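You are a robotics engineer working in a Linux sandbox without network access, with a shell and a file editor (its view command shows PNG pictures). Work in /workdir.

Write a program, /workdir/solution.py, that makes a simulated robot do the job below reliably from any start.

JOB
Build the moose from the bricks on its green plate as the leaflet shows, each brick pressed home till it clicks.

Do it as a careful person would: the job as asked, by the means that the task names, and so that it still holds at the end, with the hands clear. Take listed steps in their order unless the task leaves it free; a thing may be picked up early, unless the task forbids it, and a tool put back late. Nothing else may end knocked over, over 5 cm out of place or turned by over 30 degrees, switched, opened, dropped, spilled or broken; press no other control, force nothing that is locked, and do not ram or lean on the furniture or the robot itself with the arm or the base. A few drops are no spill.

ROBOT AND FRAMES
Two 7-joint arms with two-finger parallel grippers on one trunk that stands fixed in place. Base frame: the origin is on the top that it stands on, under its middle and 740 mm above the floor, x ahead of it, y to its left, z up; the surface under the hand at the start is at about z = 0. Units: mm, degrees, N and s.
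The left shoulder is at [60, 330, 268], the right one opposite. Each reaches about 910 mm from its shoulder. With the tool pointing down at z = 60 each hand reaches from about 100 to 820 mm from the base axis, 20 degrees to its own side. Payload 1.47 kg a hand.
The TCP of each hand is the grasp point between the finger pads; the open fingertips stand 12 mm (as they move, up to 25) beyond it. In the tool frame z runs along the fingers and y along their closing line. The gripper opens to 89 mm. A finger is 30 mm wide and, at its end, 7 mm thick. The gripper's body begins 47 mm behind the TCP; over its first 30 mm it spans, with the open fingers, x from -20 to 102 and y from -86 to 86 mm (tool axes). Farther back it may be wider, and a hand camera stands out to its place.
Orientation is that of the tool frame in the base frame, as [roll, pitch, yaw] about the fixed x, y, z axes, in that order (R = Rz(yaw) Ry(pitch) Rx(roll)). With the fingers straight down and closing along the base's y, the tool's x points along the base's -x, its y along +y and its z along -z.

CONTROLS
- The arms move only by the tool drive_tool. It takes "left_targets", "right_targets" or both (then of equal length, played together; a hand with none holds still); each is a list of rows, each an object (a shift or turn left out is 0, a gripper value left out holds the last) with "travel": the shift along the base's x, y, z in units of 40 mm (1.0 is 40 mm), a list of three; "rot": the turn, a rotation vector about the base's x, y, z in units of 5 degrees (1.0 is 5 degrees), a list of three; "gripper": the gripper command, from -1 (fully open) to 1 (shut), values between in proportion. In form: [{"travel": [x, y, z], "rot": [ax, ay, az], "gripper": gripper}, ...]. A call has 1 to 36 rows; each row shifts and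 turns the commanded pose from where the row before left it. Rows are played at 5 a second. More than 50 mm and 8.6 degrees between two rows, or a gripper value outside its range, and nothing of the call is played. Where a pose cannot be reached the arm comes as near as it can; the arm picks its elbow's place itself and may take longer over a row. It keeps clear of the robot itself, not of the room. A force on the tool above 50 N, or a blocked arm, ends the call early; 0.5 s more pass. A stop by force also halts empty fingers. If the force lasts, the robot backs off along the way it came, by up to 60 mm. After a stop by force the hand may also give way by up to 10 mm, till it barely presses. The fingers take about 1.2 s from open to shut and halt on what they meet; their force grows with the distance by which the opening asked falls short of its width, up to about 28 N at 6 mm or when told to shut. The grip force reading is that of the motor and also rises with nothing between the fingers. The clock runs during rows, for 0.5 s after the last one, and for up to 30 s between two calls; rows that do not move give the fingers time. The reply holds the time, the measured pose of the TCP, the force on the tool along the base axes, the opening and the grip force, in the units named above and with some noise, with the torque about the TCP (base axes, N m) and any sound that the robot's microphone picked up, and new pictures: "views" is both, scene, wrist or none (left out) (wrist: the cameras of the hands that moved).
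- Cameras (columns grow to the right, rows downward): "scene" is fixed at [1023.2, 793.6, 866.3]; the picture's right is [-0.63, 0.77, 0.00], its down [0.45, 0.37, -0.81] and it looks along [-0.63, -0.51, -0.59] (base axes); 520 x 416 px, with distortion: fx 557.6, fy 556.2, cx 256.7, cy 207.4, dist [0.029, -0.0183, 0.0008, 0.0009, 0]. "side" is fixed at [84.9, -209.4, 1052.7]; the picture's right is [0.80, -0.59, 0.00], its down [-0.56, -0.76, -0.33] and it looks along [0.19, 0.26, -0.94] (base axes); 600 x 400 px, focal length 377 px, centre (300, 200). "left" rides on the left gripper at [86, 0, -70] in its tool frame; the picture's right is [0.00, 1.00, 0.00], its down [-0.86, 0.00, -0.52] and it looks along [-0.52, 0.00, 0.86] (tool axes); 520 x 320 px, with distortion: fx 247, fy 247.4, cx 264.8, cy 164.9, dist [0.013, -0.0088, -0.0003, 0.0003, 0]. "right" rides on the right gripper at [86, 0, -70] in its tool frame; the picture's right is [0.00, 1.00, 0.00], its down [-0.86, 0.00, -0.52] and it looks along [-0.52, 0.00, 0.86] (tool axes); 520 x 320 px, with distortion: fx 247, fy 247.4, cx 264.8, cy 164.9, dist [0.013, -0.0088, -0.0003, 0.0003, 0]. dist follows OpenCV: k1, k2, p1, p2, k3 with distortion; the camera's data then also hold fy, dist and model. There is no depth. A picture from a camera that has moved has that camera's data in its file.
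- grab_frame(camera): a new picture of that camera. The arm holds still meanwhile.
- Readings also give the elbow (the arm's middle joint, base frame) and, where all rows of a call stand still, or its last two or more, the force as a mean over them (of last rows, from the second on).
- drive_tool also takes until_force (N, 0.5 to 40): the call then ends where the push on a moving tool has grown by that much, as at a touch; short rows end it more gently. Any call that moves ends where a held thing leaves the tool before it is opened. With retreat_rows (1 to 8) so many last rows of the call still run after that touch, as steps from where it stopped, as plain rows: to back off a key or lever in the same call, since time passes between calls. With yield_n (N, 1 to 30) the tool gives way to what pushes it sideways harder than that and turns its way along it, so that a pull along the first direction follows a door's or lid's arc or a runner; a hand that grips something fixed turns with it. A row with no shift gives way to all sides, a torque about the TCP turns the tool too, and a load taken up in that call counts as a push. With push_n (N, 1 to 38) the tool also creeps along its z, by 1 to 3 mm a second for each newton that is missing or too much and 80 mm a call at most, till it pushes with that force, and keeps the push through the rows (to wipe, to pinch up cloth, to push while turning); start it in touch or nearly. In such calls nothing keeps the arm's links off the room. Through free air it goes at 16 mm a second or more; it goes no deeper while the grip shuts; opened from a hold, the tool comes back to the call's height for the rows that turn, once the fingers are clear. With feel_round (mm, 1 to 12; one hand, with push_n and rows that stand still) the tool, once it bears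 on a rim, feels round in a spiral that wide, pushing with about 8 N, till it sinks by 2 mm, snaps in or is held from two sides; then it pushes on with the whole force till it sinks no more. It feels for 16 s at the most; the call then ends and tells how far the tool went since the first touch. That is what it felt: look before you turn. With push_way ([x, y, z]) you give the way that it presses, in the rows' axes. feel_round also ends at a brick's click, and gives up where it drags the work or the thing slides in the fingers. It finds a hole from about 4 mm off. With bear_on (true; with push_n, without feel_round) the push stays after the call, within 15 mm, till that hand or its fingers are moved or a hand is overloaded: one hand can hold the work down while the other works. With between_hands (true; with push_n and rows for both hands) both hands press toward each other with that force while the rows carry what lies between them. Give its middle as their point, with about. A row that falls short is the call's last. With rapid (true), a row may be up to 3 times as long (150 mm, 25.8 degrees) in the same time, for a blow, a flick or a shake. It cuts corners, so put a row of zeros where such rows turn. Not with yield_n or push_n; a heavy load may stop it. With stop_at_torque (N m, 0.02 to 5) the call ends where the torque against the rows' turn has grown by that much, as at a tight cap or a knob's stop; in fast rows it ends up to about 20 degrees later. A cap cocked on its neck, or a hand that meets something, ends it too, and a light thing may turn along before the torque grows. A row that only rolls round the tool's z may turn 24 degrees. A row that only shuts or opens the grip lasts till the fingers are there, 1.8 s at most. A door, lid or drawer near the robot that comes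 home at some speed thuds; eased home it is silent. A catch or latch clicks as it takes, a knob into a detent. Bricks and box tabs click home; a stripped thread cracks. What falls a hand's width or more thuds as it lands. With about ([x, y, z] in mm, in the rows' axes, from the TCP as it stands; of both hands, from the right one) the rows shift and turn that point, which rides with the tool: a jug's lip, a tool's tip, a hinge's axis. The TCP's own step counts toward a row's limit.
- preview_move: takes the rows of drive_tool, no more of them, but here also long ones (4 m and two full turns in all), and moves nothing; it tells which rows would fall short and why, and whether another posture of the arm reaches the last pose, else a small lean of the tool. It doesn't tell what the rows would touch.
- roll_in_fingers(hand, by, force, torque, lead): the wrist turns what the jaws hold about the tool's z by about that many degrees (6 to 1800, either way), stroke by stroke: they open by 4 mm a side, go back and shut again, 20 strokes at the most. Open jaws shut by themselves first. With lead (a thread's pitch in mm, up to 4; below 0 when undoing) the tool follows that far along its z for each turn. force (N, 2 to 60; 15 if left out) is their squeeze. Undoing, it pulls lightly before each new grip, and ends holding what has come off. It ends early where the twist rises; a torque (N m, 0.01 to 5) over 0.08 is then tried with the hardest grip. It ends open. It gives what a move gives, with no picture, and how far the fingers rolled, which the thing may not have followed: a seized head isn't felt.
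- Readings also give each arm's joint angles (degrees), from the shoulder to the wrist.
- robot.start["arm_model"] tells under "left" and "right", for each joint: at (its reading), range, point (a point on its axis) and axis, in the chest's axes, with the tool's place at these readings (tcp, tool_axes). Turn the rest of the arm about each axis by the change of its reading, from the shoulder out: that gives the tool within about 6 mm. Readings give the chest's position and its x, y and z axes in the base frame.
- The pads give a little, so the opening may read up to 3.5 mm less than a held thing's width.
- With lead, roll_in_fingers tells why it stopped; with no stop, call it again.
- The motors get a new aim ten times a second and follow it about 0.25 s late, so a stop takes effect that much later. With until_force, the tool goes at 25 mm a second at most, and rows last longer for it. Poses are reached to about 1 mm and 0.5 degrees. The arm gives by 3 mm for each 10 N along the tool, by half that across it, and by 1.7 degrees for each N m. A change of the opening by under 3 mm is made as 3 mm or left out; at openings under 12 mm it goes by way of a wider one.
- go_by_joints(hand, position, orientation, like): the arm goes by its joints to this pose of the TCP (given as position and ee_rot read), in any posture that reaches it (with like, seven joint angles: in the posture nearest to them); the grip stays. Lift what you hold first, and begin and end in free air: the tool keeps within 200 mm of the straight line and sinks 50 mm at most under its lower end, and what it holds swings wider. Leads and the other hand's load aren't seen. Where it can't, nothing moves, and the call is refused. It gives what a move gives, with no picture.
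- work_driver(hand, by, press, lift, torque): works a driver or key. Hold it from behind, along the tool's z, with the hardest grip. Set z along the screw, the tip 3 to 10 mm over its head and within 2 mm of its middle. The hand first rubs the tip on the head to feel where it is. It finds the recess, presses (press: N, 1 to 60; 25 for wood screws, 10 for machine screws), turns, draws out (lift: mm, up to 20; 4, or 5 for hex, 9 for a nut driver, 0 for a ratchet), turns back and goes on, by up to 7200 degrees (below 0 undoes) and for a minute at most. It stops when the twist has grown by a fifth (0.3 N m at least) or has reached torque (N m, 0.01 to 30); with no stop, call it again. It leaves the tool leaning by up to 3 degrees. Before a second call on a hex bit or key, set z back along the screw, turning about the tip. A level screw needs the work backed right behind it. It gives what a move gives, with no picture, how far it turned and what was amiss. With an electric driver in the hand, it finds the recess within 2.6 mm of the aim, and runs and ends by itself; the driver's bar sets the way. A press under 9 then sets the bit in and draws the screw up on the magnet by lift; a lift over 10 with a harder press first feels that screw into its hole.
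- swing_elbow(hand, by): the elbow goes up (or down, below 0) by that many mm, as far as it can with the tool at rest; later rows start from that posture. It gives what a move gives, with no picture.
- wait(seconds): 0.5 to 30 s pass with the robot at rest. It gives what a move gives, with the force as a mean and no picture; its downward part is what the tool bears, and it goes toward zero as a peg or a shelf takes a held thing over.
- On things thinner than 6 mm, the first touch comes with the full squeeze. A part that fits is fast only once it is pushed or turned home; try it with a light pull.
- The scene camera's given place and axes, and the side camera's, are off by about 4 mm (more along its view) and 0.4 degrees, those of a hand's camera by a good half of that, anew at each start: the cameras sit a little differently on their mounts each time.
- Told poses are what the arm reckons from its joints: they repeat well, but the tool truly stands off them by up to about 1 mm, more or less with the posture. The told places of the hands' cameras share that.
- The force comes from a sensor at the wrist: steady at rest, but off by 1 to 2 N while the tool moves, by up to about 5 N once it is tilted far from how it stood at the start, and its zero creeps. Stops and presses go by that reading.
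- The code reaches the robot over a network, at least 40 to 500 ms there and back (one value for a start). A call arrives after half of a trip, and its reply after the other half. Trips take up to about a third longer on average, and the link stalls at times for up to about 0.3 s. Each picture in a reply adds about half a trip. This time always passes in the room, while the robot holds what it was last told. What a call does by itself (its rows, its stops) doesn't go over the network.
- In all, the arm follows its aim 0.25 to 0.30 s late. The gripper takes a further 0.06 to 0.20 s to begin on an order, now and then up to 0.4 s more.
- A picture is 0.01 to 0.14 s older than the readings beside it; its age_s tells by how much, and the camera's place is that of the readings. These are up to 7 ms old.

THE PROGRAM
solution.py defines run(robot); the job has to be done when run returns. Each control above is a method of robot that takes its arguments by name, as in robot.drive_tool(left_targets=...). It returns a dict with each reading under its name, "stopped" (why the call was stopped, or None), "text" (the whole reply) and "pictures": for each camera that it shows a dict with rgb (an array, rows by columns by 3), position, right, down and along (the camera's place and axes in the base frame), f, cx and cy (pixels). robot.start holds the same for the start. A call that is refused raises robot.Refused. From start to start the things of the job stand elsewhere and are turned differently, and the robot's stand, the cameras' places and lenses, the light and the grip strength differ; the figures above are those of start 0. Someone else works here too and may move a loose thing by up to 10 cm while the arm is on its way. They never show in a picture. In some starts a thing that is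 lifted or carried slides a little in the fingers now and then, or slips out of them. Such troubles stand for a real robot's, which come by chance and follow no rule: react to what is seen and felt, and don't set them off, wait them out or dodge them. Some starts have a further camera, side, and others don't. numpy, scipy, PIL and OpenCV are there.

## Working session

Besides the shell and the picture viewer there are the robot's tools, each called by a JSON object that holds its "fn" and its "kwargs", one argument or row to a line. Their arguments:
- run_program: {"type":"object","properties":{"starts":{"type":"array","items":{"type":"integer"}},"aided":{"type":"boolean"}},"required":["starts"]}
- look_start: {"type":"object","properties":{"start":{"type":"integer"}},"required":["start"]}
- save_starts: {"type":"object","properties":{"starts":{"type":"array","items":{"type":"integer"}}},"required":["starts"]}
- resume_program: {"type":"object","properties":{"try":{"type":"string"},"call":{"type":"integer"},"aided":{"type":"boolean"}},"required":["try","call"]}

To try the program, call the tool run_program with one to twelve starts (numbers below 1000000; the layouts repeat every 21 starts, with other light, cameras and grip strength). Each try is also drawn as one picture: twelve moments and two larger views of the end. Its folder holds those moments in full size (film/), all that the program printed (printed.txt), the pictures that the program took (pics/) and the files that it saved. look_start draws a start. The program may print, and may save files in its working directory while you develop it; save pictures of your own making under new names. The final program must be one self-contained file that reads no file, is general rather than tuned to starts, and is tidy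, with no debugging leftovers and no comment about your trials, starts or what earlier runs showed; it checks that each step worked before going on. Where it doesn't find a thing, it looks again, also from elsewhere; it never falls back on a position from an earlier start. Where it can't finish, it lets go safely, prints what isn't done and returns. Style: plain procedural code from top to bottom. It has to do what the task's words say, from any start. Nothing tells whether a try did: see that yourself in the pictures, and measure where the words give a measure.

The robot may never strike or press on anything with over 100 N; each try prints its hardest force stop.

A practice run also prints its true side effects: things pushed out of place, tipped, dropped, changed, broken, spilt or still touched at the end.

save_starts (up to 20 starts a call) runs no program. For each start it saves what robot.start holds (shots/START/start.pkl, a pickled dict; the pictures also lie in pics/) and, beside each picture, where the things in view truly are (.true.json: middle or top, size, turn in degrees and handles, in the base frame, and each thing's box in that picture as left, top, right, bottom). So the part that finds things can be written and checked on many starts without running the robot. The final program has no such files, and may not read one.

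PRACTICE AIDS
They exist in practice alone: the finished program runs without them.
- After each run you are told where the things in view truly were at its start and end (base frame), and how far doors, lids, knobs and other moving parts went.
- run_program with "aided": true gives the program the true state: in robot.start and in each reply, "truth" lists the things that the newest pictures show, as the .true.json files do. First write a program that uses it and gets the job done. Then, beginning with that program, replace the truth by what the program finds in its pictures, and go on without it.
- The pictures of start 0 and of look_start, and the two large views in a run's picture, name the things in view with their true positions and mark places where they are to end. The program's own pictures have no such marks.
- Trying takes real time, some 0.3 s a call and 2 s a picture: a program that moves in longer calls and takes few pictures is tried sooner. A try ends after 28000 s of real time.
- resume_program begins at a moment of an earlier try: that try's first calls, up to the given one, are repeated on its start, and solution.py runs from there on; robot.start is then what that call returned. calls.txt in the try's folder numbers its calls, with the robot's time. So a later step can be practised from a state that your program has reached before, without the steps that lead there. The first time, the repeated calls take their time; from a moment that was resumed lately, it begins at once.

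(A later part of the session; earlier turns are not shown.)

```bash
cd /workdir/w; sed -n 331,700p vis.py
```

```text
    pixels, depth, seen = project(view, points)
    seen &= first_hit(eye, points - eye, boxes) > 0.999
    scale = view['f'] / depth
    along = (project(view, points + 0.5 * edges[:, 3:6] @ frame[:3, :3].T)[0] - pixels) * 2 / scale[:, None]
    weights = edges[:, 13] * np.linalg.norm(along, axis=1).clip(0, 1.2)
    chance = edges[:, 14] + 0.3 * rim * edges[:, 15]
    return [values[seen] for values in (points, pixels, unit(along) @ [[0, 1], [-1, 0]], scale, weights, chance)]


def edge_strength(tensor, normals):
    nx, ny = normals[..., 0], normals[..., 1]
    return np.maximum(tensor[..., 0] * nx * nx + 2 * tensor[..., 1] * nx * ny + tensor[..., 2] * ny * ny, 0)


def evidence(views, edges, frame, boxes=(), strict=0.0):
    """By how much the views' edges agree with a pose beyond chance: as a sum for each view, and as a mean.
    A long line such as the mat's edge bears out one direction only; strict is the share given to the weakest direction."""
    total, weight = 0, 1e-6
    for view in views:
        _, pixels, normals, _, weights, chance = outline(view, edges, frame, boxes)
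        if len(pixels):
            tensor = sample(view['tensor'], pixels)
            energy = tensor[:, 0] + tensor[:, 2]
            gains, shares = ((2 * edge_strength(tensor, normals) - energy) / (energy + 1) - chance) * weights, (normals @ DIRECTIONS) ** 2
            total += (1 - strict) * gains.sum() + strict * (gains @ shares / (weights @ shares + 1e-3)).min() * weights.sum()
            weight += weights.sum()
    return total / max(len(views), 1), total / weight


def piece_evidence(views, name, frame, boxes=()):
    return evidence(views, SHAPES[name]['edges'], frame, boxes, 0.7)


def edge_equations(view, edges, frame, reach, boxes=()):
    """For each edge point: how a twist moves it across itself, how far off the picture's edge lies, and a weight."""
    points, pixels, normals, scale, weights, _ = outline(view, edges, frame, boxes)
    if len(points) < 10:
        return np.zeros((0, 6)), np.zeros(0), np.zeros(0)
    window = np.maximum(reach * scale, 1.0)
    steps = np.arange(-int(2 * window.max()) - 1, int(2 * window.max()) + 1.1)
    tensor = sample(view['tensor'], pixels[:, None] + steps[:, None] * normals[:, None])
    across, energy = edge_strength(tensor, normals[:, None]), tensor[..., 0] + tensor[..., 2]
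    quality = np.maximum(2 * across - energy, 0) / (energy + 2.5)
    size = np.sqrt(across)
    before, here, after = size[:, :-2], size[:, 1:-1], size[:, 2:]
    offset = steps[1:-1] + np.clip(0.5 * (after - before) / np.maximum(2 * here - before - after, 1e-6), -0.5, 0.5)
    merit = ((here >= before) & (here > after)) * quality[:, 1:-1] * np.exp(-0.5 * (offset / window[:, None]) ** 2)
    best = np.arange(len(points)), merit.argmax(1)
    push = np.c_[normals, -((pixels - view['centre']) * normals).sum(1) / view['f']] @ camera(view)[:3, :3].T * scale[:, None]
    return np.c_[push, np.cross(points, push)], offset[best], weights * merit[best] ** 2 / (merit.sum(1) + 1e-6)


def about(frame):
    """Turns a small motion about a frame's origin (mm, degrees) into a twist about the base's origin."""
    twist = np.eye(6)
    twist[:3, 3:] = np.cross(np.eye(3), frame[:3, 3])
    twist[:, 3:] *= np.pi / 180
    return twist


def refine(views, edges, start, freedom, reaches=(2.5, 2, 1.5, 1, 1, 0.7), boxes=lambda frame: (), axes=np.eye(3)):
    """Draw a pose onto the views' edges; freedom tells how far it may shift along and turn about the axes."""
    both = np.kron(np.eye(2), axes)
    frame, stiffness = start, both @ np.diag(1 / np.array(freedom, float) ** 2) @ both.T
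    for reach in reaches:
        slopes, offsets, weights = map(np.concatenate, zip(*[edge_equations(view, edges, frame, reach, boxes(frame)) for view in views]))
        slopes = slopes @ about(frame)
        weighted = slopes.T * weights / 2
        frame = nudged(frame, np.linalg.solve(weighted @ slopes + stiffness, weighted @ offsets - stiffness @ difference(frame, start)))
    return frame


def search(views, shape, frames, shift, step=1.5):
    """The best of these poses of a shape when each may slide level by up to shift, with its score."""
    edges, frames = shape['edges'], np.array(frames)
    middle = middle_of(shape, frames[0]) + Z * 0.3 * shape['height']
    size = fft.next_fast_len(int(2 * (shape['radius'] + shift + 14) / step))
    low = middle[:2] - size * step / 2
    points = edges[:, :3] @ frames[:, :3, :3].transpose(0, 2, 1) + frames[:, None, :3, 3]
    tangents = edges[:, 3:6] @ frames[:, :3, :3].transpose(0, 2, 1)
    spectrum, norm = 0, 1e-6
    for view in views:
        eye = camera(view)[:3, 3]
        pixels, depth, seen = project(view, grid_points(low, low + (size - 0.5) * step, step, middle[2]))
        scale = view['f'] / max(depth[size // 2, size // 2], 60)
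        field = sample(view['field'], pixels, 0.6 * step * scale) * seen[..., None]
        along = (project(view, points + tangents * 0.5)[0] - project(view, points)[0]) @ [1, 1j] * 2 / scale
        weights = edges[:, 13] * np.abs(along).clip(0, 1.2) * facing(edges, ((eye - frames[:, :3, 3])[:, None] @ frames[:, :3, :3])[:, 0])[0]
        cast = eye + (points - eye) * ((middle[2] - eye[2]) / (points[..., 2:] - eye[2]))
        cells = np.rint((cast[..., :2] - low) / step).astype(int) % size
        templates = np.zeros((len(frames), size, size), np.complex64)
        np.add.at(templates, (np.arange(len(frames))[:, None], cells[..., 0], cells[..., 1]),
                  (-weights * np.exp(2j * np.angle(along))).astype(np.complex64))
        spectrum = spectrum + fft.fft2(templates, overwrite_x=True).conj() * fft.fft2(field[..., 0] + 1j * field[..., 1])
        norm = norm + weights.sum(1)
    slides = np.arange(-int(shift / step), int(shift / step) + 1)
    scores = fft.ifft2(spectrum, overwrite_x=True).real[:, slides[:, None], slides] / np.sqrt(norm)[:, None, None]
    k, i, j = np.unravel_index(scores.argmax(), scores.shape)
    return scores[k, i, j], pose((slides[i] * step, slides[j] * step, 0)) @ frames[k]


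def calibrate(views, frame):
    """Fit the mounts of both hand cameras and the plate's pose to views of the plate."""
    edges = SHAPES['plate']['edges']
    mounts = np.concatenate([difference(MOUNT[hand], pose()) for hand in SIDE])
    stiffness = np.r_[[1e-3] * 6, np.tile([1 / 5, 1 / 5, 1 / 16, 12, 12, 12], 2)]
    for reach in (7, 7, 5, 4, 3, 3, 2, 2, 1.5, 1, 1, 0.7):
        normal, pull = np.diag(stiffness), -stiffness * np.r_[np.zeros(6), mounts]
        for view in views:
            slopes, offsets, weights = edge_equations(view, edges[edges[:, 15] > 0] if reach > 2.5 else edges, frame, reach)
            eye, first = camera(view), 6 if view['hand'] == 'left' else 12
            full = np.zeros((len(slopes), 18))
            full[:, :6] = slopes @ about(frame)
            full[:, first:first + 6] = -slopes @ about(eye) @ np.kron(np.eye(2), eye[:3, :3])
            weighted = full.T * weights * 20 / (weights.sum() + 20)
            normal, pull = normal + weighted @ full, pull + weighted @ offsets
        step = np.linalg.solve(normal, pull)
        frame, mounts = nudged(frame, step[:6]), mounts + step[6:]
        MOUNT.update(left=nudged(pose(), mounts[:6]), right=nudged(pose(), mounts[6:]))
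    return frame


# ---------------------------------------------------------------- finding things

def chart(views, measure, z):
    """Each view's measure on the cells of the work area, and how well the view sees each cell."""
    points = grid_points(*AREA, CELL, z)
    values, weights = [], []
    for view in views:
        pixels, _, seen = project(view, points)
        values.append(sample(measure(view), pixels))
        weights.append((seen * (250 / np.linalg.norm(points - camera(view)[:3, 3], axis=-1)) ** 3).astype(np.float32))
    return np.array(values), np.array(weights)


def mosaic(views):
    colours, weights = chart(views, lambda view: cv2.GaussianBlur(view['rgb'], (0, 0), 1.2), MAT)
    weights = weights * (colours.mean(-1) + 5)
    return cv2.split(np.einsum('vxyc,vxy->xyc', colours, weights) / (weights.sum(0)[..., None] + 0.1))


def cornerness(view):
    tensor = view['tensor'].astype(np.float32)
    tensor /= tensor[..., :1] + tensor[..., 2:] + 10
    xx, xy, yy = cv2.split(cv2.GaussianBlur(tensor, (0, 0), 5))
    return xx + yy - np.hypot(xx - yy, 2 * xy)


def clutter(views):
    """How much the views agree that something with corners lies on each cell."""
    values, weights = chart(views, cornerness, 20)
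    mean = np.exp((np.log(values + 0.02) * weights).sum(0) / (weights.sum(0) + 1e-6)) * (weights.sum(0) > 0.1)
    return cv2.GaussianBlur(mean, (0, 0), 1.5)


def peak(values):
    return np.r_[AREA[0] + CELL * np.array(np.unravel_index(values.argmax(), values.shape)), 0.0]


def find_mat(views):
    red, green, _ = mosaic(views)
    mask = cv2.morphologyEx((green > 1.08 * red).astype(np.uint8), cv2.MORPH_OPEN, np.ones((3, 3)))
    count, labels, stats, _ = cv2.connectedComponentsWithStats(mask)
    if count < 2:
        return None
    mask = labels == 1 + stats[1:, cv2.CC_STAT_AREA].argmax()
    mask &= (mask.sum(1) > 0.45 * mask.sum(1).max())[:, None] & (mask.sum(0) > 0.45 * mask.sum(0).max())
    middle, sides, angle = cv2.minAreaRect(np.argwhere(mask).astype(np.float32) * CELL)
    return pose(np.r_[np.add(middle, AREA[0]), 0], turn(Z * angle)), np.array(sides) / 2 + 3


def off_mat(mat, points):
    """How far points lie outside the mat (below 0: inside)."""
    frame, half = mat
    return (np.abs(apply(inverse(frame), points)[..., :2]) - half).max(-1)


def find_plate(views):
    red, green, blue = mosaic(views)
    place = peak(cv2.blur((green - np.maximum(red, blue)).clip(0, None), (24, 24)))
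    shape = SHAPES['plate']
    return search(best_views(views, place, 4, 60), shape, [resting(shape, turn(Z * yaw), place, MAT - 2) for yaw in range(0, 180, 3)], 50, 2.5)[1]


def lies(shape, fallen):
    """For each face that a piece may rest on, its turns about the vertical."""
    bases = [(0 * X, shape['repeat'])] + [(180 * X, shape['repeat'])] * fallen
    if shape['long'] == 1:
        bases.append((90 * Y, 360))
    elif fallen and shape['sloped']:
        face = np.degrees(np.arctan2(HIGH + STUD_HIGH - LIP, 2 * shape['half'][0] - PITCH / 2 - STUD_R))
        bases += [(base, 360) for base in (90 * X, -90 * X, -90 * Y, (180 - face) * Y)]
    elif fallen:
        bases += [(90 * X, 360)] + [(90 * Y, 360)] * (2 < shape['long'] < 6)
    steps = max(shape['radius'], 18) / 260
    return [turn(np.outer(np.linspace(0, repeat, max(1, round(repeat * steps)), endpoint=False), Z)) @ turn(base) for base, repeat in bases]


def stances(shape, place, mat, fallen):
    """The poses in which a piece may rest around a place, in groups of one tilt and height."""
    frame, half = mat
    radius, gap, local = shape['radius'], off_mat(mat, place), apply(inverse(frame), place)
    groups = []
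    for spins in lies(shape, fallen):
        for ground in [0.0] * int(gap > -10) + [MAT] * int(gap < radius):
            groups.append([resting(shape, spin, place, ground) for spin in spins])
        for axis in (0, 1):
            if max(gap, abs(abs(local[axis]) - half[axis])) < radius + 10:
                hinge = np.cross(Z, frame[:3, axis] * np.sign(local[axis]))
                groups += [[resting(shape, turn(hinge * tilt) @ spin, place, 0) for spin in spins] for tilt in (11, 23)]
    return groups


def grounded(shape, frame, mat):
    """A piece's pose set flat on the mat or the table, or None if it leans or lies on something else."""
    middle, axis = middle_of(shape, frame), np.abs(frame[2, :3]).argmax()
    up = frame[:3, axis] * np.sign(frame[2, axis])
    flat = resting(shape, turn(unit(np.cross(up, Z)) * angle_between(up, Z)) @ frame[:3, :3], middle, 0)
    height, gap = middle[2] - middle_of(shape, flat)[2], off_mat(mat, middle)
    at_edge = abs(gap) < shape['radius'] + 5
    ground = MAT * (height > MAT / 2 if at_edge else gap < 0)
    return raised(flat, ground) if angle_between(up, Z) < (4 if at_edge else 8) and abs(height - ground) < 5 else None


def tint(views, shape, frame, mat):
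    """A piece's colour in the light that the ground around it shows, as logarithms."""
    a, b, h = shape['half']
    if shape['long'] > 1 and frame[2, 2] < 0.8:
        return None
    if shape['sloped']:
        spots = [(x, y, np.interp(x, [PITCH - a, a], [HIGH, LIP])) for x in (20 - a, a - 6) for y in (-9, 0, 9)]
    elif shape['long'] == 1:
        spots = [(x, y, 2 * h) for x in (-4.4, 4.4) for y in (-4.4, 4.4)]
    else:
        spots = [(x, y, 2 * h) for x in np.arange(PITCH - a, a - 8, PITCH) for y in (-12, 0, 12)] + [(4 - a, 0, 2 * h), (a - 4, 0, 2 * h)]
    spots = apply(frame, np.array(spots))
    around = grid_points(frame[:2, 3] - a - 30, frame[:2, 3] + a + 30, 5, 0).reshape(-1, 3)
    gap, side = footprint(shape, frame, around), off_mat(mat, around)
    near = (gap > 6) & (gap < 18) & (np.abs(side) > 8)
    around, on_mat = around[near], side[near] < 0
    around[:, 2] = MAT * on_mat
    ground = np.log(np.where(on_mat[:, None], COLOURS['mat'], COLOURS['wood']))
    values, weights = [], []
    for view in views:
        eye = camera(view)[:3, 3]
        pixels, _, seen = project(view, spots)
        beside, _, free = project(view, around)
        free &= first_hit(eye, around - eye, [box(frame, (-a - 2, -b - 2, 0), (a + 2, b + 2, 2 * h + 6))]) > 1
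        if seen.sum() > 2 and free.sum() > 5:
            light = np.log(sample(view['rgb'], beside[free]) + 4) - ground[free]
            values.append(np.median(np.log(sample(view['rgb'], pixels[seen]) + 4), 0) - np.median(light, 0))
            weights.append(np.exp(2 * min(np.percentile(light.mean(1), 20), -0.3)))
    if not values:
        return None
    return np.percentile(values, 40, axis=0, weights=weights, method='inverted_cdf')


def colour_gap(shade, colour):
    if shade is None:
        return 0.5
    gap = shade - np.log(COLOURS[colour])
    return np.hypot(1.5 * gap[:2].mean(), 0.6 * (gap[0] - gap[2]))


def guesses(views, place, mat, fallen=()):
    """Shapes and poses that might explain what lies at a place; fallen shapes may lie on any face."""
    views = best_views(views, place * [1, 1, 0] + Z * 18)
    if not views:
        return []
    rough = [(*search(views[:4], SHAPES[name], group, SHAPES[name]['half'][0] + 6), name)
             for name in NAMES for group in stances(SHAPES[name], place, mat, name in fallen)]
    rough.sort(key=lambda item: -item[0])
    found = []
    for k, (score, start, name) in enumerate(rough):
        if score < 0.45 * rough[0][0] * (name != 'round') or sum(other[2] == name for other in rough[:k]) >= 3 + 3 * (name in fallen):
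            continue
        shape = SHAPES[name]
        level = abs(off_mat(mat, start[:3, 3])) > shape['radius'] + 5
        for start in [start] + [start @ pose(Z * HIGH, turn(Y * 180))] * int(name == 'round' and start[2, 2] < 0.5):
            frame = refine(views, shape['edges'], start, [5, 5, 1, 0.3, 0.3, 10] if level else [5, 5, 3, 6, 6, 10], (2.5, 2, 1.5, 1, 1))
            score, mean = piece_evidence(views, name, frame)
            if mean > 0.04 and clear_of_stand(apply(frame, corners(shape) * 0.7)).all():
                flat = grounded(shape, frame, mat)
                found.append({'shape': name, 'pose': frame if flat is None else flat, 'score': score, 'mean': mean})
    return found


def clear_of_stand(points):
    """Whether points lie beside the feet of the arms and the trunk."""
    x, y = points[..., 0], np.abs(points[..., 1])
    return (np.hypot(x - SHOULDER[0], y - SHOULDER[1]) > 62) & (np.hypot(x, y) > 50) & ((np.abs(x - 5) > 55) | (np.abs(y - SHOULDER[1]) > 45))


def new_thing(guess, shade=None):
    """A loose thing: checked while it was last seen from several sides, handled once it has been set down."""
    return dict(guess, options={guess['shape']: guess}, tint=shade, sure=guess['mean'] > SURE, checked=True, handled=False)


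def settle(pool, known):
    """The best guesses that don't overlap, each with the other shapes that it might have."""
    things = []
    for guess in sorted(pool, key=lambda item: -item['score']):
        if any(overlap(guess, other) for other in known):
            continue
        rivals = [thing for thing in things if overlap(guess, thing)]
        if not rivals:
            things.append(new_thing(guess))
        elif len(rivals) == 1:
            rivals[0]['options'].setdefault(guess['shape'], guess)
    return things


def overlap(first, second):
    if np.linalg.norm(first['pose'][:2, 3] - second['pose'][:2, 3]) > SHAPES[first['shape']]['radius'] + SHAPES[second['shape']]['radius'] + 20:
        return False

    def inside(one, other):
        spots = np.array([(x, y, 1) for x in np.linspace(-0.85, 0.85, 7) for y in (-0.8, 0, 0.8)]) * SHAPES[one['shape']]['half']
        return (footprint(SHAPES[other['shape']], other['pose'], apply(one['pose'], spots)) < -2).any()
    return inside(first, second) or inside(second, first)


def find_things(views, mat, known, fallen, region, tries):
    """Things in a region of the chart that aren't among the known ones, the clearest first."""
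    cells = grid_points(*AREA, CELL, 0)
    busy = clutter(views) * region
    pool, things, tried = [], [], []
    for _ in range(tries):
        clear = [thing for thing in things if thing['mean'] > 0.16]
        left = busy * np.all([footprint(SHAPES[thing['shape']], thing['pose'], cells) > 15 for thing in known + clear], 0)
        middles = [middle_of(SHAPES[thing['shape']], thing['pose']) * [1, 1, 0] for thing in clear]
        untried = [middle for middle in middles if np.linalg.norm(tried - middle, axis=1).min() > 20]
        if not untried and left.max() < 0.08:
            break
        place = untried[0] if untried else peak(left)
        tried.append(place)
        busy[np.linalg.norm(cells - place, axis=-1) < 22] = 0
        pool += guesses(views, place, mat, fallen)
        things = settle(pool, known)
    for thing in things:
        shape = SHAPES[thing['shape']]
        thing['tint'] = tint(best_views(views, middle_of(shape, thing['pose']), 7), shape, thing['pose'], mat)
    return things


def likeness(thing, colour, name):
    """How well a thing passes for a piece of the leaflet; below 0 it doesn't."""
    if name not in thing['options']:
        return -1
    option = thing['options'][name]
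    clearness = 1.8 * min(option['mean'] / 0.22, 1) + 0.8 * thing['sure']
    return 2 * option['score'] / thing['score'] - 1.9 + clearness - min(colour_gap(thing['tint'], colour), 1.2)


def match_up(things, wanted):
    """For each wanted piece the thing that is taken for it, or None."""
    merit = np.array([[likeness(thing, *piece[:2]) for thing in things] + [0.0] * len(wanted) for piece in wanted], ndmin=2)
    return [things[k] if k < len(things) else None for k in linear_sum_assignment(-merit)[1]]


def mat_ends(mat):
    """How far ahead of the robot the mat begins and ends."""
    ahead = apply(mat[0], np.array([(x, y, 0) for x in (-1, 1) for y in (-1, 1)]) * np.r_[mat[1], 0])[:, 0]
    return ahead.min(), ahead.max()


def work_region(mat):
    cells, (near, far) = grid_points(*AREA, CELL, 0), mat_ends(mat)
    region = (cells[..., 0] > near - 260) & (cells[..., 0] < far - 19) & (np.abs(cells[..., 1] - mat[0][1, 3]) < 520)
    return region & (cv2.erode(clear_of_stand(cells).astype(np.uint8), np.ones((7, 7))) > 0)
```

```bash
cd /workdir/runs; for d in 023_*; do echo "== $d"; awk '/^14 beige flat/{f=1} /^15 /{f=0} f' $d/log.txt | grep -E "push" | head -4 | cut -c1-200; done
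```

```text
== 023_start100
  push 3.6/6 2.5/10 2.4/14 at [-0.3 0.1] drift [ 0. -0.1] [-2.7 -1.5]
  push 1.9/4 0.8/8 0.2/13 CLICK at [-0.3 -0. ] drift [ 0. -0.2] [-1.6 -0.1]
== 023_start101
  push 3.4/6 1.5/8 at [-0.3 -0.5] drift [0.1 0.6] [-0.9 0.4]
  push 0.7/3 0.6/9 -0.4/12 CLICK at [-0.7 -1. ] drift [-0.3 0.7] [0.1 1.7]
== 023_start103
  push 2.9/7 2.4/9 2.4/15 at [-0.1 0.5] drift [0.5 0.2] [-1.5 -1.2]
  push 2.2/4 0.4/7 0.1/12 CLICK at [-0.3 0.2] drift [0. 0.1] [ 0.2 -0.8]
== 023_start104
  push 3.1/6 1.8/10 at [-0.4 -0.1] drift [0.1 0.6] [-1.3 2.7]
  push 2.2/5 0.9/9 0.3/14 CLICK at [-0.7 0.4] drift [0.1 0.8] [-0.9 2.6]
== 023_start60
  push 3.3/7 1.9/9 at [-0.1 0.1] drift [-0.3 0.1] [ 1.3 -0.5]
  push 1.4/2 0.7/8 0.2/14 CLICK at [0.2 0.1] drift [-0.2 0.1] [-2.7 -1.2]
== 023_start63
  push 5.6/11 5.7/12 5.7/15 at [ 0.4 -1.1] drift [0.6 0.3] [-1.6 -0.1]
  push 3.2/7 0.9/10 at [0.1 0.3] drift [-0.2 -0.4] [ 0.7 -0.1]
  push 1.2/2 0.8/8 0.2/13 CLICK at [-0.8 0.6] drift [-0.3 -0.2] [-1.2 -1.9]
== 023_start65
  push 4.1/9 2.9/11 2.8/14 at [ 0.2 -0.4] drift [0.5 0. ] [ 0.4 -3.5]
  push 1.2/3 0.2/8 CLICK at [-0.5 0.2] drift [ 0.2 -0.9] [ 0.1 -0.5]
== 023_start67
  push 3.8/7 3.5/12 3.5/14 at [-0.4 -0.4] drift [-0.4 -0.1] [-1.5 -2.4]
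  push 3.8/6 3.8/11 3.8/16 at [-0. -0.1] drift [0.1 0.2] [ 0. -1.]
  push 3.7/9 3.7/16 3.7/16 at [-0.3 -0.2] drift [ 0. -0.3] [-0.2 -1.1]
  push 4.1/11 4.1/16 4.1/16 4.0/20 at [-0.8 0.3] drift [ 0. -0.1] [-0.1 -3.4]
== 023_start93
  push 3.0/7 2.4/10 2.3/16 at [ 0.8 -0.2] drift [ 0.7 -0.1] [-0.8 -0.4]
  push 1.8/6 0.4/8 CLICK at [-0.3 0.8] drift [-0.4 -0.9] [-0.6 -1.3]
== 023_start96
  push 3.1/7 2.2/11 at [-0.2 0.1] drift [-0.3 0. ] [-2.1 -1.2]
  push 1.6/3 0.4/8 -0.4/13 CLICK at [-0.3 -0.3] drift [ 0. -0.2] [-1.6 -0.8]
== 023_start97
  push 2.4/5 at [0.1 0.2] drift [ 0. -0.1] [-1.1 0.6]
  push 2.3/5 2.1/9 -0.4/13 CLICK at [-0.5 -0.4] drift [-0.8 0.5] [-2.1 3. ]
== 023_start98
  push 2.8/8 2.5/11 2.5/13 2.5/14 at [0.3 0.1] drift [0.4 0.2] [0.6 0.9]
  push 2.8/4 1.4/8 0.4/13 CLICK at [0.5 0.1] drift [0.6 0.1] [0.4 1.1]
```

```bash
cd /workdir/w; cat t48.py; cd ../runs; awk '/^14 beige flat/{f=1} f' 023_start60/log.txt | cut -c1-220
```

```text
from sv import *
import solution as S, glob
S.note=lambda *a: None
def tot(vs): return evidence(vs,model_edges(),SCENE['plate'],model_bulk(SCENE['plate']))[0]
for a in sys.argv[1:]:
    run,k=a.split(':'); k=int(k); vs=[loadv(run,j)[0] for j in (k,k+1,k+2)]
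    if run=='023_start67': SCENE['built']=LEAFLET[:14]
    find_model(vs); B=list(SCENE['built']); out=[]
    for p in [q for q in B if not bears(q)]+[q for q in to_build() if len(studs_under(q))][:2]:
        SCENE['built']=[q for q in B if q!=p]; t0=tot(vs); bulk=model_bulk(SCENE['plate'])
        f=refine(vs,SHAPES[p[1]]['edges'],SCENE['plate']@raised(seat(p),1),[1,1,3,1,1,2],boxes=lambda _:bulk); m=piece_evidence(vs,p[1],f,bulk)[1]
        SCENE['built'].append(p); out.append(('+' if p in B else '-')+'%d: %.0f %.2f'%(LEAFLET.index(p),tot(vs)-t0,m))
    print(a,out)
14 beige flat [ 208. -417. 9.] right 0.1 t 730.6 2321
  seen [-0.5 0.2 -0.1 -0. -0. 0.2] 0.38 94 v67 err [-0.0, 0.2, 0.2] -0.3 False ['flat 96', 'flat 96']
  load [ 0.3 -0. -0.3 -0. -0.3 0.1] 0.52
  model [-0.3 -0.7 -0.1 0. -0.1 -0.2] 0.27 0.03 v68 err [-0.6, 0.1, 0.2] 0.3
  push 3.3/7 1.9/9 at [-0.1 0.1] drift [-0.3 0.1] [ 1.3 -0.5]
  unwind right [140.3, -62.8, -71.0, 128.0, -57.2, 86.6, 72.8]
  model [ 0.3 -0.2 0.2 -0.1 -0. 0.1] 0.34 0.00 v69 err [-0.3, -0.1, 0.5] 0.4
  push 1.4/2 0.7/8 0.2/14 CLICK at [0.2 0.1] drift [-0.2 0.1] [-2.7 -1.2]
15 beige slope [429. 199. 9.] left -1.7 t 794.1 2479
  seen [-0.5 -0.1 0.1 -0. 0. -0.1] 0.34 31 v70 False ['slope 31', 'long slope 15']
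  load [ 0.2 0.3 -0.3 0. 0. -0. ] 0.52
  model [-0.2 -0.2 -0.2 -0. -0. -0. ] 0.18 -0.05 v71 err [-0.5, -0.3, 0.1] 0.3
  push 4.9/4.6 at [3.3 0.3] drift [0.7 0.1] [-1. 1.1]
  load [ 0.6 0. -0.3 0. 0.1 0. ] 0.48
  model [ 0.2 0.4 0.1 -0.1 -0. 0. ] 0.20 -0.02 v72 err [-0.2, 0.2, 0.4] 0.4
  bearing [ 2.5 0.3 4.2 0.2 0.2 -0. ] [-0.4 0. 0.7 0. -0. -0. ]
  push 3.4/0.4 2.9/2.5 2.8/4.7 at [0.1 0.1] drift [ 0. -0.2] [-0.3 1.1]
   no l [571 -83 32 114 0 0 0] 0 row 8: meet the other arm; short by 70.0 mm and 2.0 deg
16 beige slope [ 128. -239. 0.] None t 831.0 2580
  move slope right [222 42 31 -11 -15 26 0] 0 [ 357. -265. 40.] 839.5
  seen [-0.2 -0.3 -0.1 -0. 0. -0.2] 0.42 31 v73 False ['slope 31', 'long slope 29']
16 beige slope [ 346. -265. 9.] right 1.7 t 862.4 2640
  seen [-0.3 0.2 0.1 -0. -0. 0.2] 0.52 47 v74 False ['slope 47', 'long slope 31']
  load [-0.1 -0. -0.4 0. 0.1 -0. ] 0.58
  model [ 0.3 0.4 0.2 -0.1 0.1 -0. ] 0.30 -0.01 v75 err [0.1, 0.5, 0.5] -0.6
  push 4.6/3.7 at [ 3. -0.] drift [0.3 0.4] [-0.6 -0.6]
  load [-0.1 -0.1 -0.1 -0. -0.2 -0. ] 0.47
  model [-0.1 -0. 0.4 -0. -0. 0.1] 0.31 0.01 v76 err [-0.1, 0.5, 0.7] -0.6
  bearing [-2.2 -0.9 4.3 0.1 0. -0.2] [-0.4 -0.1 0.4 -0. -0. -0. ]
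  push 4.0/0.8 3.9/1.0 3.5/2.1 3.4/2.7 3.2/4.5 at [-0.8 0.3] drift [-0.3 -0.3] [-2. 0.5]
  model [-1. -0.8 -0.1 0. 0. 0.2] 0.42 -0.05 v77 err [-0.1, -0.4, 0.2] -0.4
   ['heard: click, click']
  push 2.5/8/0.10 2.1/13/0.13 0.8/16/0.15 -0.6/17/0.10 -1.1/23/0.17 CLICK, CLICK at [-0.5 -0.2] drift [ 0.6 -0.3] [ 0.3 -1.8]
   no r [612 74 45 17 0 0 0] 0 row 7: meet the other arm; short by 13.0 mm and 1.0 deg
   no r [612 74 45 -13 0 0 0] 0 row 6: meet the other arm; short by 16.0 mm and 2.0 deg
17 beige round [224. 259. 9.] right 0.3 t 925.5 2814
  seen [-0.2 -0.8 0. 0. -0. -0.3] 0.64 31 v78 False ['round 30', 'round 14']
  load [-1.1 -0.1 -0.1 -0. 0.4 -0. ] 0.59
  model [-2.5 -0.1 0. -0.1 0. 0.4] 0.24 -0.04 v79 err [0.4, -0.5, 0.3] 0.0
  push 4.2/1.9 at [2.7 0.2] drift [-0.2 -0.1] [ 0.2 -0.2]
  load [-0.1 -0.1 0. -0. 0.4 0. ] 0.52
  model [-0.3 -0.1 0.3 -0.1 0.1 -0.1] 0.27 -0.01 v80 err [0.1, -0.6, 0.6] -0.1
  bearing [ 2.7 1.1 4.2 0.1 -0.2 0.1] [-0.2 -0.1 -0. -0. 0. 0. ]
  push 4.5/0.3 4.1/2.1 at [-0.6 0.3] drift [0.2 0. ] [0.3 0.4]
  load [ 0.5 -0.1 -0. -0. 0.7 -0. ] 0.49
  model [ 0.3 0.2 0.2 -0.1 0. 0. ] 0.27 -0.01 v81 err [0.5, -0.4, 0.5] -0.1
  bearing [-0.2 -0.4 4.1 0.1 -0.3 0.1] [ 0.4 -0. 0. -0. 0. -0. ]
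  push 4.3/-0.2 3.5/0.6 3.1/2.9 1.9/3.2 1.7/3.2 0.2/2.9 CLICK at [-0.3 -0.1] drift [-0.4 -0.3] [ 0.9 -0.6]
18 beige round [ 75. -28. 0.] None t 972.5 2944
  move round left [444 -76 31 38 18 24 0] 0 [319. 140. 40.] 981.0
  seen [ 0. -0.2 -0.1 0. 0. 1. ] 0.58 29 v82 False ['round 28', 'round 16']
   ['heard: thud', 'stopped in row 11 (left hand): the held thing left the tool; the commanded pose is now the measured one']
  stopped left stopped in row 11 (left hand): the held thing left the tool; the commanded pose is now the [-24.1 -52.4 75. -0.3 -0.9 -8. ]
  LOST [294. 88. 175.]
  loose 0 [('round', [245, 167, 17], 90, 0.25)] missing []
18 beige round [243. 176. 17.] None t 1026.6 3042
  move round left [247 -41 36 -36 0 0 0] 0 [345. 155. 36.] 1043.8
  seen [-0. -0.3 -0. 0. 0. -0.9] 0.53 26 v86 True []
18 beige round [337. 159. 17.] None t 1068.3 3117
  move round left [447 -31 40 1 15 26 0] 0 [345. 178. 36.] 1068.3
  seen [ 0.2 -0.1 -0.1 0. 0. 1.1] 0.51 25 v87 False ['round 26', 'round 25']
18 beige round [346. 156. 9.] left -2.3 t 1091.3 3175
  seen [-0.6 0.6 0. -0. 0. 0.1] 0.53 26 v88 False ['round 26', 'round 26']
  load [-0.4 -0. -0. 0. 0.5 -0. ] 0.41
  model [-0.5 -1. 0.6 -0.2 0. -0.5] 0.33 0.07 v89 err [-0.1, -0.4, 0.9] -0.6
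  push 4.4/1.8 at [ 2.6 -0.1] drift [0. 0.1] [-0.3 0. ]
  load [0.1 0. 0. 0. 0.6 0. ] 0.48
  model [-0.3 0.1 0.6 -0.2 0. 0.1] 0.32 0.04 v90 err [-0.3, -0.4, 0.9] -0.5
  bearing [ 1.1 -2. 4.2 -0.1 -0.3 -0.4] [-0.3 0. 0.2 -0. 0. 0. ]
  push 3.3/0.4 2.9/2.9 0.7/3.4 at [-0.8 -0.3] drift [-0.4 0.1] [-0.7 0. ]
  unwind left [-79.4, 9.4, 139.2, 124.6, -7.0, 62.5, -7.0]
  model [ 0.3 -0.2 0.1 -0.2 -0.1 0.2] 0.28 -0.01 v91 err [-0.1, 0.4, 0.4] -0.3
  push 1.2/0/-0.05 0.5/6/-0.05 -0.1/11/0.00 -0.3/13/0.04 -1.0/18/0.01 at [-0.7 0.3] drift [0.2 0.2] [-0.1 1.6]
  model [-0.2 -0.1 -0.1 -0.2 -0.1 0.3] 0.29 -0.01 v92 err [-0.2, -0.7, 0.2] 0.0
  push 0.6/0/0.03 0.3/6/-0.06 -0.2/10/-0.06 CLICK at [-0.9 -0.4] drift [-0.2 0.6] [-1.4 1.5]
  model [ 0.4 -0.2 0.1 -0.1 -0.1 -0.2] 0.27 -0.02 v93 err [0.1, 0.1, 0.4] -0.2
  push 0.6/0/-0.05 0.4/5/-0.02 -0.0/9/-0.06 -0.5/13/-0.08 at [-0.6 0.1] drift [-0.3 0.3] [-1.3 2.6]
END built 19 joints 19 clock 1197.5 real 3421 cpu 111 MB 267
```

```bash
cd /workdir/runs; ls 023_start67; wc 023_start67/calls.txt; sed -n 300,304p 023_start67/calls.txt | cut -c1-300; awk '/^14 beige flat/{f=1} f' 023_start67/log.txt | cut -c1-200 | head -64 | tail -40; grep -h "force" ../start0/*.txt 2>/dev/null | head
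```

```text
calls.txt
cp
film
film.png
log.txt
pics
printed.txt
solution.py
v
 1345  5380 32665 023_start67/calls.txt
300 533.7 s drive_tool
301 534.1 s preview_move
302 540.0 s drive_tool
303 541.2 s drive_tool
304 542.6 s drive_tool
  push 4.2/10 4.1/14 4.1/21 at [0.3 0.8] drift [0.2 0.1] [-1.6 -2.1]
  load [-0.1 0.1 0.4 0. 0.2 0. ] 0.39
  model [ 1.3 -0.1 0.2 0.1 0. 0.5] 0.19 -0.04 v77 err [-1.4, 0.2, 0.5] 0.5
  bearing [-0.1 0.3 4.1 0.1 -0.2 -0.5] [ 0.1 0.1 -0. 0. 0. 0. ]
  push 4.3/11 4.3/16 4.2/23 at [-0.1 -0.8] drift [ 0.1 -0.3] [-1.8 -3.9]
  load [ 0. -0.1 0.8 0. 0.3 0. ] 0.38
  model [-0.6 -0.3 0.3 0.1 0. 0.5] 0.17 -0.04 v78 err [-1.0, 0.9, -0.4] 0.1
  bearing [-0.1 0.7 4.7 -0.2 -0.1 -0.5] [ 0.4 -0.1 0. 0. 0. 0.1]
   ['heard: pop, pop, pop', 'stops so far: 1, the hardest at 74 N', 'stopped in row 7 (right hand): the force on the tool passed its limit at 74 N (the readings are from after the stop); the commanded
  stopped right stopped in row 7 (right hand): the force on the tool passed its limit at 74 N (the reading [ -6.5 -48.3 95.4 1.7 0.5 8. ]
  model [-1.6 -2.4 -0.1 0. -0. -4.8] -0.25 -0.23 v79
  sought [-22.4 -19.9 -0. 0. -0. 7.2] -0.16 v79
  model [-0.3 0.4 0.4 0.1 -0. 0.1] -0.23 -0.23 v82
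  sought [-32.7 54.4 -0.1 -0.2 0.2 178.3] -0.17 v82
  model [-2.1 1.8 -0. -0. -0. -0.8] -0.18 -0.16 v83
  model [-0.1 -0.2 0.8 0.1 -0. 1.2] -0.22 -0.23 v86
  sought [-32.6 57.5 0.7 -0. -0.2 172.1] -0.17 v86
  model [ 0.3 0. -0.1 0. 0. -1.7] -0.22 -0.18 v87
  sought [-13.2 24.7 0. 0. -0. -8.6] -0.15 v87
  model [-0.1 -0.4 0.1 0.1 0.1 0.2] -0.24 -0.21 v90
  sought [20.8 -2.5 -0.1 0.6 -0.1 29.7] 0.23 v90 err [-0.1, 0.4, 0.2] -0.2
  model [ 0.5 -1.6 0.3 0.4 0.1 0.3] 0.23 -0.01 v91 err [0.4, -1.1, 0.6] 0.1
  push 1.1/2 0.3/9 0.2/15 0.2/22 0.0/28 0.0/37 at [0.9 0.9] drift [-1.6 1.4] [-4.9 3.5]
  model [-2. 0.8 0.5 0.2 -0.3 -0.3] 0.30 0.07 v92 err [-1.7, -0.4, 0.8] -0.1
   ['heard: pop', 'stops so far: 1, the hardest at 74 N']
  push 0.8/1 0.5/9 0.4/14 POP at [-0. -0.9] drift [0. 0.] [-2.5 -0.2]
  model [ 0.8 1. 0.1 0. -0.4 0.1] 0.33 0.05 v93 err [-0.9, 0.6, 0.4] -0.1
   ['heard: pop', 'stops so far: 1, the hardest at 74 N']
  push 7.3/13 POP at [ 1.3 -0.7] drift [ 1.2 -0.6] [-1.5 1.9]
  STRUCK 10 7.299999999999956
  model [-1.7 -0.6 0.7 0.4 -0.1 0. ] 0.24 0.04 v94 err [-0.7, -0.0, 1.0] -0.0
  stopped left stopped in row 8 (left hand): the force on the tool changed by as much as was asked; the c [ 0.3 -0. 0.5 0.1 0.2 -0.3]
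  STRUCK 8 None
  model [ 0. 0.9 -0.3 0.6 0. 0.1] 0.19 0.03 v97 err [-0.6, 0.8, -0.0] 0.0
  model [ 0.1 -0.3 1.2 0.6 0. 0. ] 0.18 -0.02 v125 err [-0.5, 0.5, 1.5] 0.1
  loose 5 [] missing [8, 14]
  model [-0.6 0.2 -0.8 0.6 0.1 0.1] 0.16 0.01 v128 err [-1.0, 0.7, -0.5] 0.1
  stray [('2x3', [281, 66, 32], 79, -0.01, 0), ('2x3', [280, 65, 27], 80, -0.03, -2)]
  model [ 0.4 0. 1.2 0.7 0. -0.1] 0.18 -0.02 v156 err [-0.6, 0.7, 1.5] 0.0
  loose 6 [] missing [8]
```

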